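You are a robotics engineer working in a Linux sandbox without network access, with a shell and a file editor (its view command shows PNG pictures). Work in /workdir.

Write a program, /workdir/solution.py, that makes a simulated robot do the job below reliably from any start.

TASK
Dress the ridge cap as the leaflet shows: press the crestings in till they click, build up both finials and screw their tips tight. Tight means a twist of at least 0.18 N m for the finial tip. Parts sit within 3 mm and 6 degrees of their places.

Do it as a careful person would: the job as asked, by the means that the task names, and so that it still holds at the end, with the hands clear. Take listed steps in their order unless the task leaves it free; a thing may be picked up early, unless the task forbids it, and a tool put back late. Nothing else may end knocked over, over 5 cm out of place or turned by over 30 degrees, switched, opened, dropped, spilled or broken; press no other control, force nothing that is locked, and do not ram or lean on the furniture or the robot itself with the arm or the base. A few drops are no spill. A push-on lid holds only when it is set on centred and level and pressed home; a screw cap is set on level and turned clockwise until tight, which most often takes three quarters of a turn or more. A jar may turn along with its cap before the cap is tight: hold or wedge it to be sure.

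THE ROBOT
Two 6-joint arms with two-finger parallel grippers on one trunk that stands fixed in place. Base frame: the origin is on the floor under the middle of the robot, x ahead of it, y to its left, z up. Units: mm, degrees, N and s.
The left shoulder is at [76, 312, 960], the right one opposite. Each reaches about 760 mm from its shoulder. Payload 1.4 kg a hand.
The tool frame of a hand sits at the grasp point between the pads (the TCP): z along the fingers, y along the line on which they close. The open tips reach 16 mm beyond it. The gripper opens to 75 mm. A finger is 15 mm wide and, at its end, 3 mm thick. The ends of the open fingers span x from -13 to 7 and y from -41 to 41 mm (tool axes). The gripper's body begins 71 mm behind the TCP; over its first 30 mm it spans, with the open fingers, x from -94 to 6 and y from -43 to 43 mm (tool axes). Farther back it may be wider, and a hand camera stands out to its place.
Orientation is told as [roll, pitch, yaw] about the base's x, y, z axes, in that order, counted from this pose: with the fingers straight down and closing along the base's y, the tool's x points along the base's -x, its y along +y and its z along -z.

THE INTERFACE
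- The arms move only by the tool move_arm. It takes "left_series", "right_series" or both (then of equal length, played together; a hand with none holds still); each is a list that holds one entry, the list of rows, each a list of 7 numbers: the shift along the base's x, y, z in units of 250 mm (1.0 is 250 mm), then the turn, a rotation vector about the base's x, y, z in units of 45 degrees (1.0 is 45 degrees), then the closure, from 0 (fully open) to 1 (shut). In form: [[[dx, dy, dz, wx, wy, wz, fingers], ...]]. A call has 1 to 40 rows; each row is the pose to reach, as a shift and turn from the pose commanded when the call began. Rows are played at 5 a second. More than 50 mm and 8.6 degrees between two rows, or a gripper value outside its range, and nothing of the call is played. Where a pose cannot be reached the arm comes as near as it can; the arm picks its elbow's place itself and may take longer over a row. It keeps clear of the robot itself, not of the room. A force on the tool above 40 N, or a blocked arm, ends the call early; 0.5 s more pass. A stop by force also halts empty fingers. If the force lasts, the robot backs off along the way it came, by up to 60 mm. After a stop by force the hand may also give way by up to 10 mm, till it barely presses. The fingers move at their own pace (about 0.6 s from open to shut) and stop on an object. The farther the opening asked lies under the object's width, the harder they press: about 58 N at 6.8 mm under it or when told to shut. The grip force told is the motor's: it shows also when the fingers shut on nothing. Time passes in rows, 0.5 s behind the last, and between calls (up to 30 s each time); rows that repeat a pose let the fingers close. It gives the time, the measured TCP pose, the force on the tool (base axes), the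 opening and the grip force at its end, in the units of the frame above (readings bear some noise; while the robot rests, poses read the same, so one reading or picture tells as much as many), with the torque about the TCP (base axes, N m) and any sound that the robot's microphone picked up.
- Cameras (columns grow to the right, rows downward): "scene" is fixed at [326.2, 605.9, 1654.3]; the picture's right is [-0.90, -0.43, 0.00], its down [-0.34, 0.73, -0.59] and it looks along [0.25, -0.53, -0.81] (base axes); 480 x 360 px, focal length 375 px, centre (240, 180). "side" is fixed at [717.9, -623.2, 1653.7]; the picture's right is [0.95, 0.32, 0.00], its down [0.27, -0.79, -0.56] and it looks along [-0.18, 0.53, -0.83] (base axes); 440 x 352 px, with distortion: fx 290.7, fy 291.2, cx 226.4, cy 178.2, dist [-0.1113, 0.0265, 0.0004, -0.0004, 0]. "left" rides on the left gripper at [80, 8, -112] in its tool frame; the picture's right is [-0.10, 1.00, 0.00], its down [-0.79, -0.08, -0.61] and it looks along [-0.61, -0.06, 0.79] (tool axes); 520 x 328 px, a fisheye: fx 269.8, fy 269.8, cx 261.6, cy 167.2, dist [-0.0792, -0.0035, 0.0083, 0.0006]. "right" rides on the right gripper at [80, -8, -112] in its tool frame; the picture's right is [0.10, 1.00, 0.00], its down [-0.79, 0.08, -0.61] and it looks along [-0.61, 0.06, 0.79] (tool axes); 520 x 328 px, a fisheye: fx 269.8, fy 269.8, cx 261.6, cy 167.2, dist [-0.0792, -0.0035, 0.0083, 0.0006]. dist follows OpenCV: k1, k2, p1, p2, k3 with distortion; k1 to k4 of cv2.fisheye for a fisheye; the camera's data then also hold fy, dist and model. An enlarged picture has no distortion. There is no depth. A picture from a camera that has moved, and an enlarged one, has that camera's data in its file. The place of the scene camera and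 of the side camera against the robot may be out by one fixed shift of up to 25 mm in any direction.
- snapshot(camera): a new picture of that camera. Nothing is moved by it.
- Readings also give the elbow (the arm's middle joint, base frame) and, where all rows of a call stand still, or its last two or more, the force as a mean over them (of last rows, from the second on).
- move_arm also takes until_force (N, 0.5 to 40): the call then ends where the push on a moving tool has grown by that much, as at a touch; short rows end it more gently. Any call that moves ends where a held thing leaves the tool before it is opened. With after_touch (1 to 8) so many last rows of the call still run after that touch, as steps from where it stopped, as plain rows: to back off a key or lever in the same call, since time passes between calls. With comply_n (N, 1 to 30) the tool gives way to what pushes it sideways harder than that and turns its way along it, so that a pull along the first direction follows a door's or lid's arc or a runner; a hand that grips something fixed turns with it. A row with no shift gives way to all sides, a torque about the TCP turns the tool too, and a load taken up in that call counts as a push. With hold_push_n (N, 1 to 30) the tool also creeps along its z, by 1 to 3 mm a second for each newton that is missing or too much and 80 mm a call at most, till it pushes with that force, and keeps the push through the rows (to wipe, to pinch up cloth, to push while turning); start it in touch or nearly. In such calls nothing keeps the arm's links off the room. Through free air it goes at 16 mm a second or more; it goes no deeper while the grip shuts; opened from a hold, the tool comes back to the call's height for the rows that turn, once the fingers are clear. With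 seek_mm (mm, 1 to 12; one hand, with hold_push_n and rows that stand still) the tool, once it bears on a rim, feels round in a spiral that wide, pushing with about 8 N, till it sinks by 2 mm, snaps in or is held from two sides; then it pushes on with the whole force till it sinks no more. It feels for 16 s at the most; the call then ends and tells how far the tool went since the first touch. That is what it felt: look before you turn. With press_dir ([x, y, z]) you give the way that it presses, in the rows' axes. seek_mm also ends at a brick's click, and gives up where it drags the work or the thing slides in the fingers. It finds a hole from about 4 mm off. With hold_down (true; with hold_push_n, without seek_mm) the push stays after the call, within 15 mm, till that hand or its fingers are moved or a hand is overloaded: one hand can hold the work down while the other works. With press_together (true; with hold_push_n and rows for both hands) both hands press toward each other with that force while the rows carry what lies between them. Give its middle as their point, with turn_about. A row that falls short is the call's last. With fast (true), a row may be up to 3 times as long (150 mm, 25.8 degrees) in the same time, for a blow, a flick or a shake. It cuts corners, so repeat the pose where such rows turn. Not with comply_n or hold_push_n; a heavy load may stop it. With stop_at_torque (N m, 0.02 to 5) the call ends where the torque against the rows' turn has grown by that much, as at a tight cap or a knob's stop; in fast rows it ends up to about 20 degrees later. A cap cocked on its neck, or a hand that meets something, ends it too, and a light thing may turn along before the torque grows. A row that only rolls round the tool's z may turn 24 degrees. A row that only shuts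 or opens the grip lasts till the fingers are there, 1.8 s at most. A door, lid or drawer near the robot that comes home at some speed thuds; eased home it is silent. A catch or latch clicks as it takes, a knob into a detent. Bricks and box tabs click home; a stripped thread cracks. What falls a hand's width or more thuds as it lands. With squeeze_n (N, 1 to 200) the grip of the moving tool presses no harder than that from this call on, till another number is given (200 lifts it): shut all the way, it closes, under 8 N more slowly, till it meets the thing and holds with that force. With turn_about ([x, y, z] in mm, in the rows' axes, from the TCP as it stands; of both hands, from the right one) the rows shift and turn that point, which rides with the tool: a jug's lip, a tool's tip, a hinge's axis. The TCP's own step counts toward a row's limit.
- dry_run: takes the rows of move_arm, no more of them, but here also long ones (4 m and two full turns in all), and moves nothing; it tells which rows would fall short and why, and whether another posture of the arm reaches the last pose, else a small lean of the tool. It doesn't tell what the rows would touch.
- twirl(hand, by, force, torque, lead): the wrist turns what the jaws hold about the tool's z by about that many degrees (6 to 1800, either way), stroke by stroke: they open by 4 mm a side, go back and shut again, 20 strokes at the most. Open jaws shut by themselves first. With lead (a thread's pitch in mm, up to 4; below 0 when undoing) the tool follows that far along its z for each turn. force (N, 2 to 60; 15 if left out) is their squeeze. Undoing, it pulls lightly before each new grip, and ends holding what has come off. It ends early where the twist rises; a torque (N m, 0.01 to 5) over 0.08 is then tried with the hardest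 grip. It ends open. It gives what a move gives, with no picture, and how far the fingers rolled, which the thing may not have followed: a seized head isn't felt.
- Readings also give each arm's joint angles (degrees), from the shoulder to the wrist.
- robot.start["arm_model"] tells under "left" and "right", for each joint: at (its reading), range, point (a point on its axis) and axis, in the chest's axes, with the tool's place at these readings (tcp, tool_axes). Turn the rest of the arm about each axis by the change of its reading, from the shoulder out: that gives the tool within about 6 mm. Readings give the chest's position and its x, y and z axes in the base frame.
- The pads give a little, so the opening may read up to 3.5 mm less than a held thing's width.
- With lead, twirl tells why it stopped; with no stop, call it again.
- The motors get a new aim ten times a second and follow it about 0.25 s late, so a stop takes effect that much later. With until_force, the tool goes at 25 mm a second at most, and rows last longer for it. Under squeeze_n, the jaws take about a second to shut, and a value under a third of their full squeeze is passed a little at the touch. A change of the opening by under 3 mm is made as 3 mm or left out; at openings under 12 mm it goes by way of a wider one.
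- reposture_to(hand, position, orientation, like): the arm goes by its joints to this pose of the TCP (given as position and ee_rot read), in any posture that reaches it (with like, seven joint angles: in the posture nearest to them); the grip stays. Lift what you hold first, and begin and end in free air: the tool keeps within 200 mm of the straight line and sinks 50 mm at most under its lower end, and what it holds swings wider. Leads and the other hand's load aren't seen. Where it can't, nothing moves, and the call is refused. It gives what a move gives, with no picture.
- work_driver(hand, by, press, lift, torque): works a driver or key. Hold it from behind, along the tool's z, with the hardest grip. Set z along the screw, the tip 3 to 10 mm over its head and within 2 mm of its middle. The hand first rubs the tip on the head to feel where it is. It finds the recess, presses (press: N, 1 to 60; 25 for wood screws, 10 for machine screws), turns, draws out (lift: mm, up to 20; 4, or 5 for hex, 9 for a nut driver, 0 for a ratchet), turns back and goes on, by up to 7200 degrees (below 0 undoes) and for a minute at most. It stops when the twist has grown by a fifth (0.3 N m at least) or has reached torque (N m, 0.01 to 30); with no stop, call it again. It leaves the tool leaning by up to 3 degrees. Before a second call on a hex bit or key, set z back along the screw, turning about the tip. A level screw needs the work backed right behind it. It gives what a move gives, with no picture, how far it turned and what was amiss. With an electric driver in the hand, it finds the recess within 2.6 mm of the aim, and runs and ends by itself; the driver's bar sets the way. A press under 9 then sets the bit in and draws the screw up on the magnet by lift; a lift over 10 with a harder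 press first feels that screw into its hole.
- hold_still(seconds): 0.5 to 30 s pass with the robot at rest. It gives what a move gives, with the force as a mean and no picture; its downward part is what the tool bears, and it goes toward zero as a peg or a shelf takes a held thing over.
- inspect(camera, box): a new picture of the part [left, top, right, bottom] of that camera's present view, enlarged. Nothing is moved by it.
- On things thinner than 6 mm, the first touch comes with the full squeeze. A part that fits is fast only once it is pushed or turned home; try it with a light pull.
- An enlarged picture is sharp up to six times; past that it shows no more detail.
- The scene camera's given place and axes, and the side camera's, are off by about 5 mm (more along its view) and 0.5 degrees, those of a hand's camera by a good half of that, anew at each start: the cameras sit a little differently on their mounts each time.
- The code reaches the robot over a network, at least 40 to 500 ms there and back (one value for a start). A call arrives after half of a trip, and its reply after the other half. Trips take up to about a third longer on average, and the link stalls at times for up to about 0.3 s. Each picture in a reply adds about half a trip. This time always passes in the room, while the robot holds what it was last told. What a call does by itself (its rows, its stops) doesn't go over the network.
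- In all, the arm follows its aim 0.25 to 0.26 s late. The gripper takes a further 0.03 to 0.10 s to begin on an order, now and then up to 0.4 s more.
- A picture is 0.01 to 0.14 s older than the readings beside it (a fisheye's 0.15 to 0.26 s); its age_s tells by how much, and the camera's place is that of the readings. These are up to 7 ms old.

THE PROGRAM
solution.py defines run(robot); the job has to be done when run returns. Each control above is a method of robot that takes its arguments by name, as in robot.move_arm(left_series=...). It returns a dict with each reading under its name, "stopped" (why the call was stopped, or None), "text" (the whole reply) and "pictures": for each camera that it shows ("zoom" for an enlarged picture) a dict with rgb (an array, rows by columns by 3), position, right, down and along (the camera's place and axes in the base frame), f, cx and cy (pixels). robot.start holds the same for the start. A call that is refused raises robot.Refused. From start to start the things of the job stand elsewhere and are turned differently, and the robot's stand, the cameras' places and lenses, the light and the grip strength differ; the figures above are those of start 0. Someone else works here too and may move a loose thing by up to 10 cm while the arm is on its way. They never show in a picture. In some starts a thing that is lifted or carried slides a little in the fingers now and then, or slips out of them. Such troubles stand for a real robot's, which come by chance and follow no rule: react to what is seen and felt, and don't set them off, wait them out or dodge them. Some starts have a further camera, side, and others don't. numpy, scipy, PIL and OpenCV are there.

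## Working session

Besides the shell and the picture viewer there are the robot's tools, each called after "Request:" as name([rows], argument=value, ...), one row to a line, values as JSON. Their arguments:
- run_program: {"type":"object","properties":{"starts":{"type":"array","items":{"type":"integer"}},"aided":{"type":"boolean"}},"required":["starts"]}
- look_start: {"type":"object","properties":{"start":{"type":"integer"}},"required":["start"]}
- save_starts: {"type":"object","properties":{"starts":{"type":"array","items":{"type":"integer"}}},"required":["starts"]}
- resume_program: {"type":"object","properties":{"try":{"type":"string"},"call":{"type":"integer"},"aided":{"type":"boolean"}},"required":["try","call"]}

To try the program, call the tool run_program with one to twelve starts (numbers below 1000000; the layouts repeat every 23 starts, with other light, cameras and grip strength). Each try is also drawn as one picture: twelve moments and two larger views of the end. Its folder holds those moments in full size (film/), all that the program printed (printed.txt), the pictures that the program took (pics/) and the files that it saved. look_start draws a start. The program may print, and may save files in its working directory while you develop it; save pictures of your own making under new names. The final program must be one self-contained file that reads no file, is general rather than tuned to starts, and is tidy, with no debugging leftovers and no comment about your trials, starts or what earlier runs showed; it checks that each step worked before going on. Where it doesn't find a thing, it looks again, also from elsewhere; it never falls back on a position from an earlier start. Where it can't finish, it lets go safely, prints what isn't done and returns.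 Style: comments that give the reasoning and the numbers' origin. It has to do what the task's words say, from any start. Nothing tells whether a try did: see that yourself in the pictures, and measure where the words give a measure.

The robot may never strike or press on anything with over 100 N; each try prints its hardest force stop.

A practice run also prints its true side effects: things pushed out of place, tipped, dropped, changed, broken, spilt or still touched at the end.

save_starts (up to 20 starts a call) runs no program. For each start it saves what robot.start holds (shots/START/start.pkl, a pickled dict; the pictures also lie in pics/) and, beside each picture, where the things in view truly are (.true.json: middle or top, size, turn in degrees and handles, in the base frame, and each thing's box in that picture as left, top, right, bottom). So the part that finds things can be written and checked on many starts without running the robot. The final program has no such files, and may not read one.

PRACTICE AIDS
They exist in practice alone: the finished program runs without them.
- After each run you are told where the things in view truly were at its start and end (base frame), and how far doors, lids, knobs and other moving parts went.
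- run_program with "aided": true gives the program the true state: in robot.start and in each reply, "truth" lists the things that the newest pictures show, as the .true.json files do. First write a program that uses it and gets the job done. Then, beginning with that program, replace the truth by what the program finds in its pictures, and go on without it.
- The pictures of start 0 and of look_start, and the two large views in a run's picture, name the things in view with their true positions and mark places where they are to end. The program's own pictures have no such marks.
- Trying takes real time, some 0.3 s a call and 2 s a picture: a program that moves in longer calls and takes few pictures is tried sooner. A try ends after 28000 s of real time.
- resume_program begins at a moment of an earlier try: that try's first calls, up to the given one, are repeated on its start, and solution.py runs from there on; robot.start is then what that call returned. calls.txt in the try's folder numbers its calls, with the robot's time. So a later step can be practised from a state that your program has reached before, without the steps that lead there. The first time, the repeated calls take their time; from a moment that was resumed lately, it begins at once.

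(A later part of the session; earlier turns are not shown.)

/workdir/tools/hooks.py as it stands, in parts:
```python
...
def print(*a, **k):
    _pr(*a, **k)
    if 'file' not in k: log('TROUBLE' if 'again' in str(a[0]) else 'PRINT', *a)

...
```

Request:
run_program(starts=[161,162,163,164,165,166,167,168,169,170,171,172], aided=true)

```text
start 161: the program ran to its end; ended at 696 s after 486 calls; force stops 0; side effects: none; picture: runs/060_start161/film.png
truly, at the start (base frame, mm): end hood middle [773.0, 346.0, 767.0], turned 68.0 degrees; weather washer middle [454.0, 254.0, 744.0], turned 76.0 degrees; finial pedestal middle [571.0, 234.0, 758.0], turned 84.0 degrees; finial globe middle [560.0, 321.0, 762.0], turned 56.0 degrees; finial collar middle [453.0, 318.0, 746.0], turned 77.0 degrees; end hood middle [676.0, -370.0, 767.0], turned -94.0 degrees; weather washer middle [650.0, -468.0, 744.0], turned -98.0 degrees; finial pedestal middle [459.0, -441.0, 758.0], turned -117.0 degrees; finial globe middle [574.0, -339.0, 762.0], turned -76.0 degrees; finial collar middle [494.0, -323.0, 746.0], turned -77.0 degrees; lily cresting middle [527.0, 68.0, 793.0], turned -97.0 degrees; clover cresting middle [518.0, -4.0, 783.0], turned -97.0 degrees; ring cresting middle [536.0, 139.0, 774.0], turned -97.0 degrees; finial tip middle [538.0, 441.0, 779.0], turned -117.0 degrees; lily cresting middle [514.0, -238.0, 793.0], turned -99.0 degrees; clover cresting middle [537.0, -96.0, 783.0], turned -99.0 degrees
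truly, at the end (base frame, mm): end hood middle [773.0, 346.0, 767.0], turned 68.0 degrees; weather washer middle [454.0, 254.0, 744.0], turned 76.0 degrees; finial pedestal middle [571.0, 234.0, 758.0], turned 84.0 degrees; finial globe middle [560.0, 321.0, 762.0], turned 56.0 degrees; finial collar middle [453.0, 318.0, 746.0], turned 77.0 degrees; end hood middle [676.0, -370.0, 767.0], turned -94.0 degrees; weather washer middle [650.0, -468.0, 744.0], turned -98.0 degrees; finial pedestal middle [459.0, -441.0, 758.0], turned -117.0 degrees; finial globe middle [574.0, -339.0, 762.0], turned -76.0 degrees; finial collar middle [494.0, -323.0, 746.0], turned -77.0 degrees; lily cresting middle [670.0, -25.0, 825.0], turned -91.0 degrees; clover cresting middle [583.0, -75.0, 749.0], turned 26.0 degrees; ring cresting middle [535.0, 138.0, 774.0], turned -98.0 degrees; finial tip middle [538.0, 441.0, 779.0], turned -117.0 degrees; lily cresting middle [670.0, -75.0, 825.0], turned -90.0 degrees; clover cresting middle [670.0, 25.0, 816.0], turned -90.0 degrees
Trying again: the clover doesn't click.
Trying again: the clover doesn't click.
Trying again: no clover is to be seen.
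Trying again: the clover can't be reached.
Trying again: the clover can't be reached.
Trying again: the clover can't be reached.
Trying again: the clover can't be reached.
Stopped: the clover can't be reached. Not fitted: clover, ring, ring, hood, hood, washer, washer, pedestal, pedestal, globe, globe, collar, collar, tip, tip.

start 162: the program ran to its end; ended at 1953 s after 1424 calls; force stops 0; side effects: none; picture: runs/060_start162/film.png
truly, at the start (base frame, mm): end hood middle [737.0, 316.0, 767.0], turned 76.0 degrees; weather washer middle [450.0, 264.0, 744.0], turned 91.0 degrees; finial pedestal middle [573.0, 277.0, 758.0], turned 98.0 degrees; finial globe middle [581.0, 378.0, 762.0], turned 124.0 degrees; finial collar middle [500.0, 338.0, 746.0], turned 74.0 degrees; end hood middle [685.0, -429.0, 767.0], turned -64.0 degrees; weather washer middle [550.0, -428.0, 744.0], turned -87.0 degrees; finial pedestal middle [478.0, -451.0, 758.0], turned -119.0 degrees; finial globe middle [558.0, -327.0, 762.0], turned -85.0 degrees; finial collar middle [436.0, -308.0, 746.0], turned -92.0 degrees; lily cresting middle [548.0, 81.0, 793.0], turned -99.0 degrees; clover cresting middle [536.0, 10.0, 783.0], turned -99.0 degrees; ring cresting middle [559.0, 152.0, 774.0], turned -99.0 degrees; finial tip middle [612.0, 449.0, 779.0], turned -66.0 degrees; lily cresting middle [558.0, -231.0, 793.0], turned -70.0 degrees; clover cresting middle [509.0, -96.0, 783.0], turned -70.0 degrees
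truly, at the end (base frame, mm): end hood middle [670.0, 143.0, 775.0], turned 89.0 degrees; weather washer middle [670.0, 128.0, 806.0], turned 81.0 degrees; finial pedestal middle [670.0, 127.0, 828.0], turned 78.0 degrees; finial globe middle [669.0, 128.0, 868.0], turned 102.0 degrees; finial collar middle [669.0, 127.0, 896.0], turned -138.0 degrees; end hood middle [670.0, -244.0, 775.0], turned -89.0 degrees; weather washer middle [671.0, -228.0, 806.0], turned -89.0 degrees; finial pedestal middle [670.0, -229.0, 828.0], turned -89.0 degrees; finial globe middle [670.0, -229.0, 868.0], turned -58.0 degrees; finial collar middle [671.0, -229.0, 896.0], turned -58.0 degrees; lily cresting middle [670.0, -26.0, 825.0], turned -90.0 degrees; clover cresting middle [670.0, 24.0, 816.0], turned -90.0 degrees; ring cresting middle [670.0, 74.0, 806.0], turned -89.0 degrees; finial tip middle [670.0, 127.0, 941.0], turned -108.0 degrees; lily cresting middle [670.0, -76.0, 825.0], turned -90.0 degrees; clover cresting middle [670.0, -126.0, 816.0], turned -90.0 degrees
The ridge cap is dressed and both tips are tight.

start 163: the program ran to its end; ended at 633 s after 404 calls; force stops 7, the hardest at 45 N; side effects: none; picture: runs/060_start163/film.png
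truly, at the start (base frame, mm): end hood middle [765.0, 297.0, 767.0], turned 54.0 degrees; weather washer middle [451.0, 246.0, 744.0], turned 113.0 degrees; finial pedestal middle [561.0, 126.0, 758.0], turned 119.0 degrees; finial globe middle [551.0, 353.0, 762.0], turned 84.0 degrees; finial collar middle [547.0, 289.0, 746.0], turned 82.0 degrees; end hood middle [749.0, -373.0, 767.0], turned -84.0 degrees; weather washer middle [611.0, -492.0, 744.0], turned -118.0 degrees; finial pedestal middle [504.0, -464.0, 758.0], turned -99.0 degrees; finial globe middle [552.0, -339.0, 762.0], turned -103.0 degrees; finial collar middle [459.0, -333.0, 746.0], turned -73.0 degrees; lily cresting middle [477.0, 85.0, 793.0], turned -87.0 degrees; clover cresting middle [480.0, 13.0, 783.0], turned -87.0 degrees; ring cresting middle [473.0, 157.0, 774.0], turned -87.0 degrees; finial tip middle [486.0, 364.0, 779.0], turned -66.0 degrees; lily cresting middle [494.0, -249.0, 793.0], turned -101.0 degrees; clover cresting middle [522.0, -108.0, 783.0], turned -101.0 degrees
truly, at the end (base frame, mm): end hood middle [765.0, 297.0, 767.0], turned 54.0 degrees; weather washer middle [451.0, 246.0, 744.0], turned 113.0 degrees; finial pedestal middle [561.0, 126.0, 758.0], turned 119.0 degrees; finial globe middle [551.0, 353.0, 762.0], turned 84.0 degrees; finial collar middle [547.0, 289.0, 746.0], turned 82.0 degrees; end hood middle [749.0, -373.0, 767.0], turned -84.0 degrees; weather washer middle [611.0, -492.0, 744.0], turned -118.0 degrees; finial pedestal middle [504.0, -464.0, 758.0], turned -99.0 degrees; finial globe middle [552.0, -339.0, 762.0], turned -103.0 degrees; finial collar middle [459.0, -333.0, 746.0], turned -73.0 degrees; lily cresting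 middle [670.0, -26.0, 825.0], turned -90.0 degrees; clover cresting middle [438.0, 12.0, 756.0], turned -92.0 degrees; ring cresting middle [470.0, 156.0, 774.0], turned -89.0 degrees; finial tip middle [486.0, 364.0, 779.0], turned -66.0 degrees; lily cresting middle [670.0, -76.0, 825.0], turned -90.0 degrees; clover cresting middle [522.0, -107.0, 783.0], turned -101.0 degrees
Trying again: the clover isn't where it was.
Trying again: the clover isn't where it was.
Trying again: the clover has moved.
Trying again: the clover doesn't click.
Trying again: the clover doesn't click.
Stopped: the clover doesn't click. Not fitted: clover, clover, ring, ring, hood, hood, washer, washer, pedestal, pedestal, globe, globe, collar, collar, tip, tip.

start 164: the program ran to its end; ended at 2413 s after 1347 calls; force stops 0; side effects: none; picture: runs/060_start164/film.png
truly, at the start (base frame, mm): end hood middle [737.0, 342.0, 767.0], turned 80.0 degrees; weather washer middle [461.0, 220.0, 744.0], turned 59.0 degrees; finial pedestal middle [554.0, 237.0, 758.0], turned 75.0 degrees; finial globe middle [553.0, 310.0, 762.0], turned 92.0 degrees; finial collar middle [476.0, 289.0, 746.0], turned 75.0 degrees; end hood middle [741.0, -367.0, 767.0], turned -87.0 degrees; weather washer middle [545.0, -468.0, 744.0], turned -85.0 degrees; finial pedestal middle [462.0, -432.0, 758.0], turned -73.0 degrees; finial globe middle [562.0, -301.0, 762.0], turned -99.0 degrees; finial collar middle [549.0, -373.0, 746.0], turned -101.0 degrees; lily cresting middle [495.0, 66.0, 793.0], turned -108.0 degrees; clover cresting middle [472.0, -2.0, 783.0], turned -108.0 degrees; ring cresting middle [517.0, 134.0, 774.0], turned -108.0 degrees; finial tip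 middle [565.0, 456.0, 779.0], turned -96.0 degrees; lily cresting middle [479.0, -242.0, 793.0], turned -96.0 degrees; clover cresting middle [493.0, -99.0, 783.0], turned -96.0 degrees
truly, at the end (base frame, mm): end hood middle [671.0, 143.0, 775.0], turned 89.0 degrees; weather washer middle [670.0, 128.0, 806.0], turned 67.0 degrees; finial pedestal middle [671.0, 127.0, 828.0], turned 66.0 degrees; finial globe middle [670.0, 128.0, 868.0], turned 87.0 degrees; finial collar middle [670.0, 127.0, 896.0], turned 121.0 degrees; end hood middle [670.0, -244.0, 775.0], turned -89.0 degrees; finial pedestal middle [669.0, -229.0, 828.0], turned -43.0 degrees; finial globe middle [669.0, -230.0, 868.0], turned -82.0 degrees; finial collar middle [669.0, -229.0, 896.0], turned -69.0 degrees; lily cresting middle [670.0, -26.0, 825.0], turned -90.0 degrees; clover cresting middle [670.0, 24.0, 816.0], turned -90.0 degrees; ring cresting middle [670.0, 74.0, 806.0], turned -90.0 degrees; finial tip middle [671.0, 127.0, 941.0], turned -139.0 degrees; lily cresting middle [670.0, -76.0, 825.0], turned -91.0 degrees; clover cresting middle [670.0, -126.0, 816.0], turned -91.0 degrees; ring cresting middle [669.0, -176.0, 806.0], turned -91.0 degrees
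Trying again: the pedestal isn't where it was.
The ridge cap is dressed and both tips are tight.

start 165: the program ran to its end; ended at 1071 s after 765 calls; force stops 0; side effects: none; picture: runs/060_start165/film.png
truly, at the start (base frame, mm): end hood middle [792.0, 262.0, 767.0], turned 76.0 degrees; weather washer middle [474.0, 231.0, 744.0], turned 71.0 degrees; finial pedestal middle [576.0, 282.0, 758.0], turned 81.0 degrees; finial globe middle [639.0, 364.0, 762.0], turned 103.0 degrees; finial collar middle [459.0, 306.0, 746.0], turned 58.0 degrees; end hood middle [811.0, -459.0, 767.0], turned -58.0 degrees; weather washer middle [555.0, -495.0, 744.0], turned -68.0 degrees; finial pedestal middle [460.0, -403.0, 758.0], turned -82.0 degrees; finial globe middle [635.0, -377.0, 762.0], turned -66.0 degrees; finial collar middle [509.0, -331.0, 746.0], turned -54.0 degrees; lily cresting middle [479.0, 89.0, 793.0], turned -70.0 degrees; clover cresting middle [504.0, 22.0, 783.0], turned -70.0 degrees; ring cresting middle [455.0, 157.0, 774.0], turned -70.0 degrees; finial tip middle [560.0, 399.0, 779.0], turned -99.0 degrees; lily cresting middle [504.0, -229.0, 793.0], turned -80.0 degrees; clover cresting middle [478.0, -87.0, 783.0], turned -80.0 degrees
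truly, at the end (base frame, mm): end hood middle [792.0, 262.0, 767.0], turned 76.0 degrees; weather washer middle [474.0, 231.0, 744.0], turned 71.0 degrees; finial pedestal middle [576.0, 282.0, 758.0], turned 81.0 degrees; finial globe middle [639.0, 364.0, 762.0], turned 103.0 degrees; finial collar middle [459.0, 306.0, 746.0], turned 58.0 degrees; end hood middle [811.0, -459.0, 767.0], turned -58.0 degrees; weather washer middle [555.0, -495.0, 744.0], turned -68.0 degrees; finial pedestal middle [460.0, -403.0, 758.0], turned -82.0 degrees; finial globe middle [635.0, -377.0, 762.0], turned -66.0 degrees; finial collar middle [509.0, -331.0, 746.0], turned -54.0 degrees; lily cresting middle [670.0, -25.0, 825.0], turned -90.0 degrees; clover cresting middle [670.0, 25.0, 816.0], turned -90.0 degrees; ring cresting middle [669.0, 75.0, 806.0], turned -89.0 degrees; finial tip middle [560.0, 399.0, 779.0], turned -99.0 degrees; lily cresting middle [670.0, -75.0, 825.0], turned -90.0 degrees; clover cresting middle [670.0, -125.0, 816.0], turned -90.0 degrees
Trying again: the ring isn't in the hand.
Trying again: no ring is to be seen.
Trying again: no ring is to be seen.
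Trying again: no ring is to be seen.
Trying again: no ring is to be seen.
Stopped: no ring is to be seen. Not fitted: ring, hood, hood, washer, washer, pedestal, pedestal, globe, globe, collar, collar, tip, tip.

start 166: the program ran to its end; ended at 1819 s after 1325 calls; force stops 0; side effects: none; picture: runs/060_start166/film.png
truly, at the start (base frame, mm): end hood middle [683.0, 263.0, 767.0], turned 93.0 degrees; weather washer middle [479.0, 234.0, 744.0], turned 87.0 degrees; finial pedestal middle [559.0, 288.0, 758.0], turned 71.0 degrees; finial globe middle [584.0, 368.0, 762.0], turned 89.0 degrees; finial collar middle [449.0, 294.0, 746.0], turned 90.0 degrees; end hood middle [695.0, -418.0, 767.0], turned -95.0 degrees; weather washer middle [453.0, -474.0, 744.0], turned -98.0 degrees; finial pedestal middle [503.0, -408.0, 758.0], turned -110.0 degrees; finial globe middle [553.0, -320.0, 762.0], turned -89.0 degrees; finial collar middle [445.0, -329.0, 746.0], turned -96.0 degrees; lily cresting middle [515.0, 79.0, 793.0], turned -109.0 degrees; clover cresting middle [492.0, 10.0, 783.0], turned -109.0 degrees; ring cresting middle [539.0, 147.0, 774.0], turned -109.0 degrees; finial tip middle [437.0, 400.0, 779.0], turned -92.0 degrees; lily cresting middle [457.0, -245.0, 793.0], turned -92.0 degrees; clover cresting middle [461.0, -101.0, 783.0], turned -92.0 degrees
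truly, at the end (base frame, mm): end hood middle [670.0, 143.0, 775.0], turned 91.0 degrees; weather washer middle [669.0, 128.0, 806.0], turned 90.0 degrees; finial pedestal middle [670.0, 127.0, 828.0], turned 50.0 degrees; finial globe middle [669.0, 128.0, 868.0], turned 59.0 degrees; finial collar middle [669.0, 127.0, 896.0], turned 110.0 degrees; end hood middle [671.0, -243.0, 775.0], turned -90.0 degrees; weather washer middle [671.0, -229.0, 806.0], turned -66.0 degrees; finial pedestal middle [671.0, -229.0, 828.0], turned -89.0 degrees; finial globe middle [670.0, -229.0, 868.0], turned -61.0 degrees; finial collar middle [670.0, -229.0, 896.0], turned -48.0 degrees; lily cresting middle [670.0, -26.0, 825.0], turned -90.0 degrees; clover cresting middle [670.0, 24.0, 816.0], turned -90.0 degrees; ring cresting middle [670.0, 74.0, 806.0], turned -89.0 degrees; finial tip middle [670.0, 127.0, 941.0], turned -123.0 degrees; lily cresting middle [670.0, -76.0, 825.0], turned -90.0 degrees; clover cresting middle [670.0, -126.0, 816.0], turned -90.0 degrees
Trying again: the hood isn't in the hand.
The ridge cap is dressed and both tips are tight.

start 167: the program ran to its end; ended at 1834 s after 1330 calls; force stops 0; side effects: none; picture: runs/060_start167/film.png
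truly, at the start (base frame, mm): end hood middle [773.0, 342.0, 767.0], turned 60.0 degrees; weather washer middle [604.0, 322.0, 744.0], turned 106.0 degrees; finial pedestal middle [591.0, 224.0, 758.0], turned 90.0 degrees; finial globe middle [627.0, 390.0, 762.0], turned 97.0 degrees; finial collar middle [486.0, 279.0, 746.0], turned 87.0 degrees; end hood middle [745.0, -371.0, 767.0], turned -98.0 degrees; weather washer middle [621.0, -406.0, 744.0], turned -112.0 degrees; finial pedestal middle [480.0, -432.0, 758.0], turned -61.0 degrees; finial globe middle [552.0, -291.0, 762.0], turned -75.0 degrees; finial collar middle [558.0, -360.0, 746.0], turned -68.0 degrees; lily cresting middle [510.0, 83.0, 793.0], turned -82.0 degrees; clover cresting middle [520.0, 12.0, 783.0], turned -82.0 degrees; ring cresting middle [501.0, 155.0, 774.0], turned -82.0 degrees; finial tip middle [548.0, 445.0, 779.0], turned -114.0 degrees; lily cresting middle [466.0, -219.0, 793.0], turned -85.0 degrees; clover cresting middle [453.0, -75.0, 783.0], turned -85.0 degrees
truly, at the end (base frame, mm): end hood middle [671.0, 143.0, 775.0], turned 90.0 degrees; weather washer middle [671.0, 128.0, 806.0], turned 96.0 degrees; finial pedestal middle [671.0, 127.0, 828.0], turned 80.0 degrees; finial globe middle [670.0, 128.0, 868.0], turned 57.0 degrees; finial collar middle [670.0, 127.0, 896.0], turned 109.0 degrees; end hood middle [670.0, -244.0, 775.0], turned -90.0 degrees; weather washer middle [670.0, -229.0, 806.0], turned -72.0 degrees; finial pedestal middle [670.0, -229.0, 828.0], turned -32.0 degrees; finial globe middle [669.0, -229.0, 868.0], turned -52.0 degrees; finial collar middle [670.0, -229.0, 896.0], turned 62.0 degrees; lily cresting middle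 [670.0, -26.0, 825.0], turned -90.0 degrees; clover cresting middle [670.0, 24.0, 816.0], turned -90.0 degrees; ring cresting middle [670.0, 74.0, 806.0], turned -89.0 degrees; finial tip middle [670.0, 127.0, 941.0], turned -158.0 degrees; lily cresting middle [670.0, -76.0, 825.0], turned -90.0 degrees; clover cresting middle [670.0, -126.0, 816.0], turned -90.0 degrees
The ridge cap is dressed and both tips are tight.

start 168: the program ran to its end; ended at 2040 s after 1378 calls; force stops 0; side effects: none; picture: runs/060_start168/film.png
truly, at the start (base frame, mm): end hood middle [758.0, 357.0, 767.0], turned 107.0 degrees; weather washer middle [477.0, 251.0, 744.0], turned 68.0 degrees; finial pedestal middle [564.0, 263.0, 758.0], turned 67.0 degrees; finial globe middle [640.0, 278.0, 762.0], turned 74.0 degrees; finial collar middle [501.0, 348.0, 746.0], turned 66.0 degrees; end hood middle [681.0, -483.0, 767.0], turned -98.0 degrees; weather washer middle [537.0, -438.0, 744.0], turned -95.0 degrees; finial pedestal middle [468.0, -448.0, 758.0], turned -91.0 degrees; finial globe middle [630.0, -383.0, 762.0], turned -87.0 degrees; finial collar middle [578.0, -253.0, 746.0], turned -90.0 degrees; lily cresting middle [471.0, 70.0, 793.0], turned -80.0 degrees; clover cresting middle [483.0, -1.0, 783.0], turned -80.0 degrees; ring cresting middle [459.0, 141.0, 774.0], turned -80.0 degrees; finial tip middle [603.0, 425.0, 779.0], turned -103.0 degrees; lily cresting middle [512.0, -233.0, 793.0], turned -93.0 degrees; clover cresting middle [520.0, -89.0, 783.0], turned -93.0 degrees
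truly, at the end (base frame, mm): end hood middle [671.0, 143.0, 775.0], turned 90.0 degrees; weather washer middle [671.0, 128.0, 806.0], turned 76.0 degrees; finial pedestal middle [671.0, 127.0, 828.0], turned 56.0 degrees; finial globe middle [670.0, 128.0, 868.0], turned 56.0 degrees; finial collar middle [670.0, 126.0, 896.0], turned 94.0 degrees; end hood middle [670.0, -244.0, 775.0], turned -89.0 degrees; weather washer middle [670.0, -229.0, 806.0], turned -72.0 degrees; finial pedestal middle [670.0, -229.0, 828.0], turned -58.0 degrees; finial globe middle [669.0, -228.0, 868.0], turned -86.0 degrees; finial collar middle [669.0, -229.0, 896.0], turned -28.0 degrees; lily cresting middle [670.0, -26.0, 825.0], turned -90.0 degrees; clover cresting middle [670.0, 24.0, 816.0], turned -90.0 degrees; ring cresting middle [670.0, 74.0, 806.0], turned -90.0 degrees; finial tip middle [671.0, 127.0, 941.0], turned -150.0 degrees; lily cresting middle [670.0, -76.0, 825.0], turned -90.0 degrees; clover cresting middle [670.0, -126.0, 816.0], turned -91.0 degrees
Trying again: the pedestal isn't where it was.
The ridge cap is dressed and both tips are tight.

start 169: the program ran to its end; ended at 1999 s after 1316 calls; force stops 0; side effects: none; picture: runs/060_start169/film.png
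truly, at the start (base frame, mm): end hood middle [779.0, 318.0, 767.0], turned 105.0 degrees; weather washer middle [572.0, 230.0, 744.0], turned 119.0 degrees; finial pedestal middle [663.0, 269.0, 758.0], turned 98.0 degrees; finial globe middle [568.0, 382.0, 762.0], turned 112.0 degrees; finial collar middle [473.0, 279.0, 746.0], turned 108.0 degrees; end hood middle [753.0, -444.0, 767.0], turned -86.0 degrees; weather washer middle [561.0, -408.0, 744.0], turned -124.0 degrees; finial pedestal middle [471.0, -407.0, 758.0], turned -86.0 degrees; finial globe middle [539.0, -312.0, 762.0], turned -112.0 degrees; finial collar middle [460.0, -335.0, 746.0], turned -70.0 degrees; lily cresting middle [516.0, 82.0, 793.0], turned -113.0 degrees; clover cresting middle [488.0, 15.0, 783.0], turned -113.0 degrees; ring cresting middle [544.0, 148.0, 774.0], turned -113.0 degrees; finial tip middle [544.0, 303.0, 779.0], turned -125.0 degrees; lily cresting middle [463.0, -192.0, 793.0], turned -123.0 degrees; clover cresting middle [540.0, -70.0, 783.0], turned -123.0 degrees
truly, at the end (base frame, mm): end hood middle [671.0, 143.0, 775.0], turned 90.0 degrees; weather washer middle [671.0, 127.0, 806.0], turned 117.0 degrees; finial pedestal middle [672.0, 128.0, 828.0], turned 67.0 degrees; finial globe middle [671.0, 127.0, 868.0], turned 81.0 degrees; finial collar middle [670.0, 126.0, 896.0], turned 79.0 degrees; end hood middle [670.0, -244.0, 775.0], turned -89.0 degrees; weather washer middle [669.0, -228.0, 806.0], turned -104.0 degrees; finial pedestal middle [669.0, -228.0, 828.0], turned -57.0 degrees; finial globe middle [669.0, -228.0, 868.0], turned -99.0 degrees; finial collar middle [669.0, -229.0, 896.0], turned -57.0 degrees; lily cresting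 middle [670.0, -26.0, 825.0], turned -90.0 degrees; clover cresting middle [670.0, 24.0, 816.0], turned -90.0 degrees; ring cresting middle [670.0, 74.0, 806.0], turned -89.0 degrees; finial tip middle [671.0, 127.0, 941.0], turned -148.0 degrees; lily cresting middle [670.0, -76.0, 825.0], turned -91.0 degrees; clover cresting middle [670.0, -126.0, 816.0], turned -91.0 degrees
The ridge cap is dressed and both tips are tight.

start 170: the program ran to its end; ended at 2386 s after 1329 calls; force stops 0; side effects: none; picture: runs/060_start170/film.png
truly, at the start (base frame, mm): end hood middle [718.0, 359.0, 767.0], turned 87.0 degrees; weather washer middle [468.0, 210.0, 744.0], turned 58.0 degrees; finial pedestal middle [551.0, 127.0, 758.0], turned 101.0 degrees; finial globe middle [570.0, 368.0, 762.0], turned 111.0 degrees; finial collar middle [527.0, 241.0, 746.0], turned 83.0 degrees; end hood middle [799.0, -425.0, 767.0], turned -110.0 degrees; weather washer middle [618.0, -515.0, 744.0], turned -121.0 degrees; finial pedestal middle [459.0, -445.0, 758.0], turned -93.0 degrees; finial globe middle [558.0, -332.0, 762.0], turned -123.0 degrees; finial collar middle [585.0, -400.0, 746.0], turned -86.0 degrees; lily cresting middle [474.0, 64.0, 793.0], turned -94.0 degrees; clover cresting middle [470.0, -8.0, 783.0], turned -94.0 degrees; ring cresting middle [479.0, 136.0, 774.0], turned -94.0 degrees; finial tip middle [458.0, 376.0, 779.0], turned -88.0 degrees; lily cresting middle [471.0, -228.0, 793.0], turned -115.0 degrees; clover cresting middle [533.0, -98.0, 783.0], turned -115.0 degrees
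truly, at the end (base frame, mm): end hood middle [671.0, 143.0, 775.0], turned 90.0 degrees; weather washer middle [670.0, 128.0, 806.0], turned 67.0 degrees; finial pedestal middle [671.0, 127.0, 828.0], turned 100.0 degrees; finial globe middle [670.0, 127.0, 868.0], turned 67.0 degrees; finial collar middle [670.0, 127.0, 896.0], turned 62.0 degrees; end hood middle [669.0, -243.0, 775.0], turned -89.0 degrees; weather washer middle [669.0, -228.0, 806.0], turned -110.0 degrees; finial pedestal middle [669.0, -228.0, 828.0], turned -61.0 degrees; finial globe middle [668.0, -229.0, 868.0], turned -101.0 degrees; finial collar middle [668.0, -229.0, 896.0], turned -44.0 degrees; lily cresting middle [670.0, -26.0, 825.0], turned -90.0 degrees; clover cresting middle [670.0, 24.0, 816.0], turned -90.0 degrees; ring cresting middle [670.0, 74.0, 806.0], turned -90.0 degrees; finial tip middle [670.0, 127.0, 941.0], turned -124.0 degrees; lily cresting middle [670.0, -76.0, 825.0], turned -90.0 degrees; clover cresting middle [670.0, -126.0, 816.0], turned -90.0 degrees
Trying again: the globe isn't in the hand.
The ridge cap is dressed and both tips are tight.

start 171: the program ran to its end; ended at 1739 s after 1299 calls; force stops 0; side effects: none; picture: runs/060_start171/film.png
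truly, at the start (base frame, mm): end hood middle [691.0, 341.0, 767.0], turned 102.0 degrees; weather washer middle [561.0, 283.0, 744.0], turned 85.0 degrees; finial pedestal middle [549.0, 197.0, 758.0], turned 94.0 degrees; finial globe middle [701.0, 249.0, 762.0], turned 94.0 degrees; finial collar middle [574.0, 345.0, 746.0], turned 93.0 degrees; end hood middle [676.0, -413.0, 767.0], turned -119.0 degrees; weather washer middle [589.0, -522.0, 744.0], turned -114.0 degrees; finial pedestal middle [455.0, -407.0, 758.0], turned -67.0 degrees; finial globe middle [531.0, -325.0, 762.0], turned -101.0 degrees; finial collar middle [450.0, -263.0, 746.0], turned -72.0 degrees; lily cresting middle [458.0, 60.0, 793.0], turned -93.0 degrees; clover cresting middle [454.0, -12.0, 783.0], turned -93.0 degrees; ring cresting middle [463.0, 132.0, 774.0], turned -93.0 degrees; finial tip middle [445.0, 396.0, 779.0], turned -127.0 degrees; lily cresting middle [543.0, -247.0, 793.0], turned -86.0 degrees; clover cresting middle [533.0, -104.0, 783.0], turned -86.0 degrees
truly, at the end (base frame, mm): end hood middle [670.0, 143.0, 775.0], turned 90.0 degrees; weather washer middle [669.0, 127.0, 806.0], turned 70.0 degrees; finial pedestal middle [669.0, 128.0, 828.0], turned 84.0 degrees; finial globe middle [669.0, 128.0, 868.0], turned 84.0 degrees; finial collar middle [669.0, 127.0, 896.0], turned -132.0 degrees; end hood middle [669.0, -244.0, 775.0], turned -89.0 degrees; weather washer middle [669.0, -229.0, 806.0], turned -73.0 degrees; finial pedestal middle [669.0, -229.0, 828.0], turned -37.0 degrees; finial globe middle [669.0, -229.0, 868.0], turned -114.0 degrees; finial collar middle [669.0, -229.0, 896.0], turned 7.0 degrees; lily cresting middle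 [670.0, -26.0, 825.0], turned -90.0 degrees; clover cresting middle [670.0, 24.0, 816.0], turned -90.0 degrees; ring cresting middle [670.0, 74.0, 806.0], turned -89.0 degrees; finial tip middle [670.0, 127.0, 941.0], turned -161.0 degrees; lily cresting middle [670.0, -76.0, 825.0], turned -90.0 degrees; clover cresting middle [670.0, -126.0, 816.0], turned -90.0 degrees
The ridge cap is dressed and both tips are tight.

start 172: the program ran to its end; ended at 1633 s after 1216 calls; force stops 0; side effects: none; picture: runs/060_start172/film.png
truly, at the start (base frame, mm): end hood middle [764.0, 357.0, 767.0], turned 88.0 degrees; weather washer middle [494.0, 244.0, 744.0], turned 117.0 degrees; finial pedestal middle [629.0, 275.0, 758.0], turned 68.0 degrees; finial globe middle [630.0, 381.0, 762.0], turned 77.0 degrees; finial collar middle [529.0, 359.0, 746.0], turned 112.0 degrees; end hood middle [696.0, -440.0, 767.0], turned -104.0 degrees; weather washer middle [588.0, -407.0, 744.0], turned -129.0 degrees; finial pedestal middle [491.0, -464.0, 758.0], turned -105.0 degrees; finial globe middle [660.0, -345.0, 762.0], turned -91.0 degrees; finial collar middle [543.0, -327.0, 746.0], turned -123.0 degrees; lily cresting middle [480.0, 78.0, 793.0], turned -98.0 degrees; clover cresting middle [470.0, 7.0, 783.0], turned -98.0 degrees; ring cresting middle [490.0, 149.0, 774.0], turned -98.0 degrees; finial tip middle [536.0, 302.0, 779.0], turned -69.0 degrees; lily cresting middle [514.0, -231.0, 793.0], turned -70.0 degrees; clover cresting middle [464.0, -95.0, 783.0], turned -70.0 degrees
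truly, at the end (base frame, mm): end hood middle [670.0, 143.0, 775.0], turned 89.0 degrees; weather washer middle [671.0, 127.0, 806.0], turned 102.0 degrees; finial pedestal middle [671.0, 128.0, 828.0], turned 15.0 degrees; finial globe middle [669.0, 127.0, 868.0], turned 58.0 degrees; finial collar middle [670.0, 126.0, 896.0], turned 158.0 degrees; end hood middle [669.0, -243.0, 775.0], turned -90.0 degrees; weather washer middle [669.0, -228.0, 806.0], turned -168.0 degrees; finial pedestal middle [669.0, -228.0, 828.0], turned -76.0 degrees; finial globe middle [669.0, -228.0, 868.0], turned -66.0 degrees; finial collar middle [668.0, -229.0, 896.0], turned -97.0 degrees; lily cresting middle [670.0, -26.0, 825.0], turned -90.0 degrees; clover cresting middle [670.0, 24.0, 816.0], turned -90.0 degrees; ring cresting middle [670.0, 74.0, 806.0], turned -89.0 degrees; finial tip middle [670.0, 127.0, 941.0], turned -95.0 degrees; lily cresting middle [670.0, -76.0, 825.0], turned -90.0 degrees; clover cresting middle [670.0, -126.0, 816.0], turned -90.0 degrees
The ridge cap is dressed and both tips are tight.
```

```bash
cd /workdir; for s in 161 163 165; do W=170 ./E 060_start$s "TROUBLE|Error|thud|left the tool|MOVED|snap|FITTED|PLAN|TAKEN|INHAND" 45; done
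```

```text
== runs/060_start161
[65 152s] PLAN lily right 1.02 lean 57.5 [517.14 74.46 759.62] bearing -7
[88 176s] TAKEN lily w 20.2 in-hand off [-0.37 -1.9 -0.49] [-0.88 0.45 0.1 ] [524, 66, 827] yaw -97 tilt 3 z [778, 875] err [-10.12 8.42 -0.96]
[105 201s] EXTRA {'heard': 'snap'}
[113 212s] FITTED lily 1 [ 0.02 -0.07 0.25 0.03 0. -0.07] proof 0.58 [670, -25, 825] yaw -91 tilt 0 z [778, 873] err [-8.32 9.11 -2.41]
[113 213s] PLAN lily right 0.63 lean 52.5 [ 508.7 -231.17 759.6 ] bearing -8
[131 235s] TAKEN lily w 20 in-hand off [-0.27 0.14 -1.18] [-0.54 0.17 0.06] [514, -238, 839] yaw -99 tilt 0 z [792, 886] err [-5.83 7.23 -0.31]
[148 264s] EXTRA {'heard': 'snap'}
[156 277s] FITTED lily -1 [-0.07 -0.04 0.33 0.04 -0.04 -0.03] proof 0.56 [670, -75, 825] yaw -90 tilt 0 z [778, 873] err [-7.87 8.94 -2.28]
[156 277s] PLAN clover left 0.74 lean 57.5 [508.23 3.35 759.32] bearing -7
[175 301s] TAKEN clover w 20.5 in-hand off [-0.57 0.02 -1.11] [-0.07 0.47 0.11] [515, -3, 822] yaw -97 tilt 1 z [784, 860] err [-7.57 7.65 -0.09]
[215 368s] MOVED lily cresting [666. -25. 828.] yaw -91 tilt 3
[215 368s] MOVED lily cresting [666. -75. 828.] yaw -90 tilt 3
[215 368s] TROUBLE Trying again: the clover doesn't click.
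[223 379s] INHAND clover [ 1.06 -10.58 2.95] [-10.8 -1.13 0.26] q 0.77 w 21.1 [670, 31, 848] yaw -90 tilt 10 z [810, 887] err [-8.17 8.55 -0.69]
[257 432s] TROUBLE Trying again: the clover doesn't click.
[331 528s] PLAN clover left 0.75 lean 57.5 [528.14 -92.23 763.42] bearing -9
[350 550s] INHAND clover [-0.05 -0.55 -3.14] [-0.58 0.13 0.03] q 0.81 w 20.5 [540, -98, 825] yaw -99 tilt 0 z [788, 863] err [-7.88 7.9 0.31]
[350 550s] TAKEN clover w 20.5 in-hand off [-0.05 -0.07 -1.65] [-0.2 0.13 0.03] [540, -98, 825] yaw -99 tilt 0 z [788, 863] err [-7.88 7.9 0.31]
[372 586s] EXTRA {'heard': 'snap', 'stopped in row 7 (left hand)': 'the arm was blocked'}
[381 598s] FITTED clover 1 [-0.01 -0.03 0.31 0.04 -0.02 -0.04] proof 0.60 [670, 25, 816] yaw -90 tilt 0 z [778, 853] err [-9.01 8.92 -2.29]
[453 712s] TROUBLE Trying again: no clover is to be seen.
[486 768s] TROUBLE Trying again: the clover can't be reached.
[486 768s] TROUBLE Trying again: the clover can't be reached.
[486 768s] TROUBLE Trying again: the clover can't be reached.
[486 768s] TROUBLE Trying again: the clover can't be reached.
== runs/060_start163
[80 183s] PLAN lily right 0.88 lean 57.5 [456.65 96.49 760.04] bearing 3
[103 208s] TAKEN lily w 20.4 in-hand off [ 0.35 -0.6 0.42] [-0.52 -0.41 -0.03] [475, 81, 828] yaw -87 tilt 1 z [781, 876] err [-20.38 9.95 0.08]
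[123 238s] EXTRA {'heard': 'snap', 'stopped in row 7 (right hand)': 'the arm was blocked'}
[132 250s] FITTED lily 1 [-0.02 -0.09 0.39 0.03 -0.01 -0. ] proof 0.58 [669, -25, 825] yaw -90 tilt 0 z [778, 873] err [-17.35 12.28 -2.36]
[132 251s] PLAN lily right 0.61 lean 52.5 [ 477.84 -238.22 759.67] bearing -11
[151 272s] TAKEN lily w 20.3 in-hand off [-0.52 -0.92 0.11] [-1.05 0.35 0.03] [497, -247, 840] yaw -101 tilt 1 z [793, 888] err [-15.92 10.93 -0.24]
[169 303s] EXTRA {'heard': 'snap'}
[177 315s] FITTED lily -1 [ 0. -0.04 0.35 0.05 -0. -0.04] proof 0.47 [669, -75, 825] yaw -90 tilt 0 z [778, 873] err [-17.13 12.12 -2.33]
[177 315s] PLAN clover left 0.80 lean 55 [460.5 20.98 759.59] bearing 3
[183 323s] TROUBLE Trying again: the clover isn't where it was.
[216 376s] PLAN clover left 0.80 lean 55 [461.42 21.67 760.02] bearing 4
[221 383s] TROUBLE Trying again: the clover isn't where it was.
[256 429s] PLAN clover left 0.80 lean 55 [461.95 21.03 759.9 ] bearing 3
[261 436s] TROUBLE Trying again: the clover has moved.
[263 440s] PLAN clover left 0.75 lean 55 [493.3 27.01 760.09] bearing -1
[284 464s] TAKEN clover w 20.5 in-hand off [ 0.06 0.51 -0.14] [ 0.67 -0.04 0.04] [482, 11, 831] yaw -87 tilt 2 z [793, 870] err [12.95 13.55 1.38]
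[315 523s] TROUBLE Trying again: the clover doesn't click.
[322 534s] INHAND clover [-0.02 -0.18 0.19] [-0.11 0.01 -0.01] q 0.28 w 20.8 
[326 540s] INHAND clover [-0.03 -0.18 0.15] [-0.17 0.03 -0.03] q 0.25 w 20.8 
[330 545s] INHAND clover [-0. -0.27 0.03] [-0.27 0.01 0.01] q 0.27 w 20.8 
[343 585s] TROUBLE Trying again: the clover doesn't click.
[350 601s] INHAND clover [-0.05 -0.1 -0.27] [-0.03 0.06 -0.02] q 0.28 w 20.6 
[354 606s] INHAND clover [ 0.03 0.28 -0.36] [ 0.12 -0.02 -0.01] q 0.22 w 20.6 
[359 612s] INHAND clover [ 0.02 0.07 -0.01] [ 0. -0.02 -0.03] q 0.23 w 20.6 
[366 620s] INHAND clover [ 0.03 -0.09 -0. ] [-0.05 -0.03 -0.01] q 0.26 w 20.6 
[386 675s] INHAND clover [-0.02 0.02 0.05] [-0.02 0.03 0. ] q 0.18 w 20.6 
[390 682s] INHAND clover [-0. 0.12 0.06] [ 0.15 -0. -0.05] q 0.22 w 20.6 
[397 691s] INHAND clover [ 0.03 0.49 -0.21] [ 0.32 -0.03 -0.06] q 0.23 w 20.6 
== runs/060_start165
[73 174s] PLAN lily right 0.79 lean 62.5 [484.64 82.85 759.76] bearing 19
[96 198s] TAKEN lily w 20.6 in-hand off [ 0.1 -1.15 0.39] [-0.46 -0.11 -0.05] [479, 88, 835] yaw -70 tilt 0 z [788, 882] err [ 5.48 -6.19 -0.98]
[110 219s] EXTRA {'heard': 'snap'}
[118 230s] FITTED lily 1 [ 0. -0.02 0.34 0.01 -0.06 -0.06] proof 0.54 [670, -25, 825] yaw -91 tilt 0 z [778, 873] err [ 3.52 -9.86 -2.34]
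[118 230s] PLAN lily right 0.62 lean 55 [ 503.87 -235.52 759.95] bearing 9
[138 256s] TAKEN lily w 20.6 in-hand off [ 0.31 0.45 -1.23] [-0.1 -0.38 -0.04] [507, -229, 841] yaw -80 tilt 1 z [793, 888] err [ 0.06 -6.78 -1.14]
[156 283s] EXTRA {'heard': 'snap'}
[164 295s] FITTED lily -1 [-0.09 -0.05 0.43 0.05 -0.02 0.01] proof 0.58 [670, -75, 825] yaw -90 tilt 0 z [778, 873] err [ 2.52 -9.8 -2.29]
[164 295s] PLAN clover left 1.01 lean 62.5 [507.77 14.96 759.64] bearing 19
[184 320s] TAKEN clover w 21 in-hand off [ 0.35 0.93 -1.45] [-0.27 -0.28 -0.03] [503, 22, 822] yaw -70 tilt 1 z [785, 860] err [ 4.15 -7.21 0.64]
[207 357s] EXTRA {'heard': 'snap'}
[215 368s] FITTED clover 1 [-0.06 -0.06 0.24 0.01 -0.03 0.01] proof 0.55 [670, 25, 816] yaw -90 tilt 0 z [778, 853] err [ 3.35 -9.88 -2.47]
[215 369s] PLAN clover right 0.56 lean 50 [480.49 -94.33 759.79] bearing 10
[234 394s] TAKEN clover w 21 in-hand off [-0.36 0.36 -0.48] [-0.63 0.36 0.06] [478, -87, 829] yaw -79 tilt 1 z [792, 867] err [ 2.91 -6.03 0.37]
[253 422s] EXTRA {'heard': 'snap'}
[261 432s] FITTED clover -1 [-0.03 -0.28 0.57 0.02 0.04 0.01] proof 0.64 [669, -125, 816] yaw -90 tilt 0 z [778, 853] err [ 2.53 -9.41 -2.02]
[261 433s] PLAN ring left 1.41 lean 55 [460.13 151.23 760.02] bearing 19
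[280 453s] TAKEN ring w 36 in-hand off [ 0.07 -0.05 -0.57] [-1.4 0.15 -0.02] [456, 157, 819] yaw -70 tilt 0 z [791, 847] err [ 6.55 -6.51 0.68]
[305 486s] EXTRA {'heard': 'snap'}
[313 497s] FITTED ring 1 [ 0.04 -0.11 0.49 0.01 0. 0.01] proof 0.80 [669, 75, 806] yaw -89 tilt 0 z [778, 834] err [ 4.87 -8.75 -1.74]
[313 497s] PLAN ring right 1.23 lean 52.5 [ 492.22 -164.62 759.45] bearing 10
[332 515s] EXTRA {'stopped in row 6 (right hand)': 'the held thing left the tool'}
[332 515s] TROUBLE Trying again: the ring isn't in the hand.
[422 664s] TROUBLE Trying again: no ring is to be seen.
[504 812s] TROUBLE Trying again: no ring is to be seen.
[591 972s] TROUBLE Trying again: no ring is to be seen.
[680 1125s] TROUBLE Trying again: no ring is to be seen.
```

```bash
cd /workdir; ./F 060_start161 175 262 200 | cut -c1-210; ls runs/060_start161 | grep -v "^o0" | head -20
```

```text
[175 301s] TAKEN clover w 20.5 in-hand off [-0.57 0.02 -1.11] [-0.07 0.47 0.11] TRUE [515, -3, 822] yaw -97 tilt 1 z [784, 860] err [-7.57 7.65 -0.09]
[188 321s] settle [ 2.1 -0.01 2.15 -0.03 -0.06 0.13] -> [ 0.36 -0.38 0.55 -0.12 0.58 -0.19] tries 3 J3 59
[193 328s] settle [ 2.08 -2.36 1.74 -0.28 -0.15 -0.44] -> [-0.56 0.82 -0.34 0.26 0.48 -0.05] tries 2 J3 59
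[197 333s] settle [-1.19 1.02 -0.98 0.52 0.67 -0.08] -> [0.71 0.39 0.79 0.3 0.28 0.03] tries 1 J3 59
[200 336s] LINED clover off [ 0.3 0.58 19.21] [-0.39 0.36 0.15] F [-1.8, 0.1, 0.1] w 20.5 J3 59 TRUE [668, 25, 834] yaw -90 tilt 1 z [796, 872] err [-8.64 9.61 -1.35]
[202 339s] ENTER clover off [1.27 1.22 1.78] [ 0.39 -0.26 0.14] F [-2.3, 0.6, -0.2] w 20.5 J3 58 TRUE [669, 25, 818] yaw -90 tilt 1 z [780, 856] err [-9.92 10.33 -2.78]
[206 347s] EXTRA {'stopped in row 7 (left hand)': 'the arm was blocked'}
[209 356s] EXTRA {'stopped in row 6 (left hand)': 'the arm was blocked'}
[212 362s] EXTRA {'stopped in row 7 (left hand)': 'the arm was blocked'}
[215 368s] EXTRA {'stopped in row 7 (left hand)': 'the arm was blocked'}
[215 368s] MOVED lily cresting [666. -25. 828.] yaw -91 tilt 3
[215 368s] MOVED lily cresting [666. -75. 828.] yaw -90 tilt 3
[215 368s] TROUBLE Trying again: the clover doesn't click.
[223 379s] INHAND clover [ 1.06 -10.58 2.95] [-10.8 -1.13 0.26] q 0.77 w 21.1 TRUE [670, 31, 848] yaw -90 tilt 10 z [810, 887] err [-8.17 8.55 -0.69]
[231 389s] settle [-0.3 2.3 1.19 0.43 0.7 -0.19] -> [ 1.17 -0.3 6.23 -0.26 0.46 -0.37] tries 4 J3 25
[238 398s] settle [ 1.2 -2.48 8.71 -0.58 0.44 -0.84] -> [ 4.02 -2.18 7.03 -0.55 0.36 -0.03] tries 4 J3 29
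[241 400s] LINED clover off [ 0.83 0.1 22.2 ] [-1.44 -0.03 -0.04] F [-3.5, 2.4, -0.7] w 20.5 J3 29 TRUE [667, 27, 838] yaw -90 tilt 1 z [800, 875] err [-7.36 7.74 -2.33]
[244 405s] ENTER clover off [ 3.73 9.46 -15.43] [ 2.35 -1.45 -0.26] F [-6.4, 1.9, 7.8] w 21.1 J3 20 TRUE [665, 27, 828] yaw -90 tilt 1 z [790, 865] err [-13.08 9.93 -29.99]
[248 413s] EXTRA {'stopped in row 6 (left hand)': 'the arm was blocked'}
[251 419s] EXTRA {'stopped in row 6 (left hand)': 'the arm was blocked'}
[254 425s] EXTRA {'stopped in row 6 (left hand)': 'the arm was blocked'}
[257 432s] EXTRA {'stopped in row 7 (left hand)': 'the arm was blocked'}
[257 432s] TROUBLE Trying again: the clover doesn't click.
calls.txt
ck_clover1.pkl
ck_lily-1.pkl
ck_lily1.pkl
ck_survey.pkl
ck_trouble215.pkl
ck_trouble257.pkl
ck_trouble453.pkl
ck_trouble486.pkl
film
film.png
log.txt
looks.pkl
moves.pkl
pics
printed.txt
solution.py
start.pkl
```

```bash
cd /workdir; ./F 060_start165 313 340 200 | cut -c1-210; ./F 060_start163 1 90 200 | cut -c1-200 | head -40
```

```text
[313 497s] FITTED ring 1 [ 0.04 -0.11 0.49 0.01 0. 0.01] proof 0.80 TRUE [669, 75, 806] yaw -89 tilt 0 z [778, 834] err [ 4.87 -8.75 -1.74]
[313 497s] PLAN ring right 1.23 lean 52.5 [ 492.22 -164.62 759.45] bearing 10
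[318 503s] sight ring 0.86
[322 507s] sight ring 0.89
[323 508s] settle [-2.37 0.32 -3.35 0.03 0.25 0.11] -> [-0.49 -0.18 0.11 0.11 -0.15 -0.07] tries 1 J3 130
[326 510s] sight ring 0.88
[330 513s] settle [-1.27 0.64 -5.29 0.16 -0.14 0.11] -> [ 0.83 0.86 0.64 0.06 -0.78 0.12] tries 4 J3 130
[332 515s] EXTRA {'stopped in row 6 (right hand)': 'the held thing left the tool'}
[332 515s] TROUBLE Trying again: the ring isn't in the hand.
[340 523s] ident None [ 513. -145. 765.]
[12 22s] ident None [710. 297. 765.]
[13 25s] ident None [530. 131. 765.]
[14 29s] ident None [533. 364. 765.]
[15 34s] ident None [487. 69. 765.]
[16 37s] ident None [474. -5. 765.]
[17 40s] ident None [480. 397. 765.]
[18 43s] ident ('collar', array([526., 297., 740.]), '0.53') [516. 290. 765.]
[19 48s] ident None [ 512. -127. 765.]
[20 50s] ident None [ 469. -260. 765.]
[24 55s] ident ('washer', array([437., 254., 740.]), '0.74') [426. 248. 765.]
[25 59s] ident None [531. 132. 765.]
[26 63s] ident None [483. 80. 765.]
[27 67s] ident ('globe', array([536., 359., 741.]), '0.75') [537. 362. 765.]
[28 72s] ident None [479. 7. 765.]
[29 75s] ident None [467. 163. 765.]
[30 78s] ident None [481. 383. 765.]
[34 87s] ident None [694. 306. 765.]
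[35 90s] ident None [466. 354. 765.]
[36 94s] ident None [531. 122. 765.]
[37 96s] ident None [488. 27. 765.]
[38 98s] ident None [467. 130. 765.]
[39 102s] ident None [488. -49. 765.]
[43 108s] ident None [712. 304. 765.]
[44 111s] ident ('pedestal', array([540., 119., 740.]), '0.52') [535. 130. 765.]
[57 139s] ident ('hood', array([ 727., -343., 740.]), '0.23') [ 706. -341. 765.]
[58 142s] ident ('globe', array([ 532., -323., 740.]), '0.83') [ 529. -317. 765.]
[59 144s] ident ('pedestal', array([ 483., -448., 740.]), '0.81') [ 478. -435. 765.]
[60 148s] ident ('lily', array([ 473., -232., 760.]), '0.61') [ 487. -240. 765.]
[61 151s] ident ('clover', array([460., 28., 760.]), '0.74') [469. 38. 765.]
[62 153s] ident ('tip', array([ 606., -341., 740.]), '0.80') [ 611. -344. 765.]
[63 155s] ident ('washer', array([ 589., -476., 740.]), '0.94') [ 574. -453. 765.]
[64 158s] ident ('clover', array([501., -92., 760.]), '0.72') [513. -88. 765.]
[65 161s] ident ('ring', array([ 487., -162., 760.]), '0.88') [ 493. -163. 765.]
[66 163s] ident ('lily', array([457., 100., 760.]), '0.69') [469. 121. 765.]
[67 166s] ident None [459. 184. 765.]
[71 170s] ident ('collar', array([ 441., -318., 740.]), '0.77') [ 431. -310. 765.]
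[72 173s] ident ('ring', array([453., 171., 760.]), '0.90') [459. 181. 765.]
[79 181s] ident None [ 520. -163. 765.]
[80 182s] SURVEYED missing ['hood', 'tip']
[80 183s] PLAN lily right 0.88 lean 57.5 [456.65 96.49 760.04] bearing 3
```

```bash
cd /workdir; cat tools/mont.py | head -30; ls runs/060_start165/film | head -20; ls runs/060_start165/pics | sed -n '1,3p'; ls runs/060_start165/pics | grep -E "^(33[0-9]|34[0-9])_" | head -20; sed -n 328,342p runs/060_start165/calls.txt | cut -c1-200
```

```text
import sys, cv2, numpy as np
def mont(files, out, cols=2, scale=1.0, label=True):
    ims=[]
    for f in files:
        im=cv2.imread(f) if isinstance(f,str) else f
        if scale!=1: im=cv2.resize(im,None,fx=scale,fy=scale,interpolation=cv2.INTER_CUBIC if scale>1 else cv2.INTER_AREA)
        if label and isinstance(f,str):
            im=im.copy(); cv2.putText(im,'/'.join(f.split('/')[-3:]).replace('pics/','').replace('.png',''),(3,12),0,0.4,(0,255,255),1)
        ims.append(im)
    h=max(i.shape[0] for i in ims); w=max(i.shape[1] for i in ims)
    rows=(len(ims)+cols-1)//cols
    o=np.zeros((rows*h,cols*w,3),np.uint8)
    for k,i in enumerate(ims):
        o[k//cols*h:k//cols*h+i.shape[0],k%cols*w:k%cols*w+i.shape[1]]=i
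    cv2.imwrite(out,o)
if __name__=='__main__':
    mont(sys.argv[4:],sys.argv[1],int(sys.argv[2]),float(sys.argv[3]))
00_0s.png
01_34s.png
02_80s.png
03_120s.png
04_167s.png
05_260s.png
06_365s.png
07_562s.png
08_657s.png
09_769s.png
10_948s.png
11_1071s.png
000_left.json
000_left.png
000_right.json
330_zoom.json
330_zoom.png
336_left.json
336_left.png
337_zoom.json
337_zoom.png
341_left.json
341_left.png
342_zoom.json
342_zoom.png
328 421.0 s move_arm
329 422.2 s move_arm
330 423.4 s move_arm
331 424.7 s move_arm
332 426.6 s move_arm
333 427.5 s reposture_to
334 428.7 s move_arm
335 430.2 s move_arm
336 432.8 s move_arm
337 434.0 s move_arm
338 435.2 s move_arm
339 435.4 s snapshot
340 436.2 s inspect
341 437.6 s inspect
342 440.1 s move_arm
```

```bash
cd /workdir; ls runs/060_start165/pics | grep png | awk -F_ '$1>=195 && $1<=222' | tr '\n' ' '; ls runs/060_start165 | grep -E "^o0(32|33|34)" | tr '\n' ' '; python3 tools/mont.py /tmp/m1.png 2 1.0 runs/060_start165/film/06_365s.png runs/060_start165/film/07_562s.png runs/060_start165/film/11_1071s.png runs/060_start165/o0326.jpg; python3 -c "
import cv2; print(cv2.imread('/tmp/m1.png').shape)"
```

```text
198_left.png 199_zoom.png 202_left.png 203_zoom.png 206_left.png 207_zoom.png 214_left.png 215_zoom.png 221_left.png 222_zoom.png o0321.jpg o0322.jpg o0325.jpg o0326.jpg o0339.jpg o0345.jpg (1040, 1280, 3)
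```

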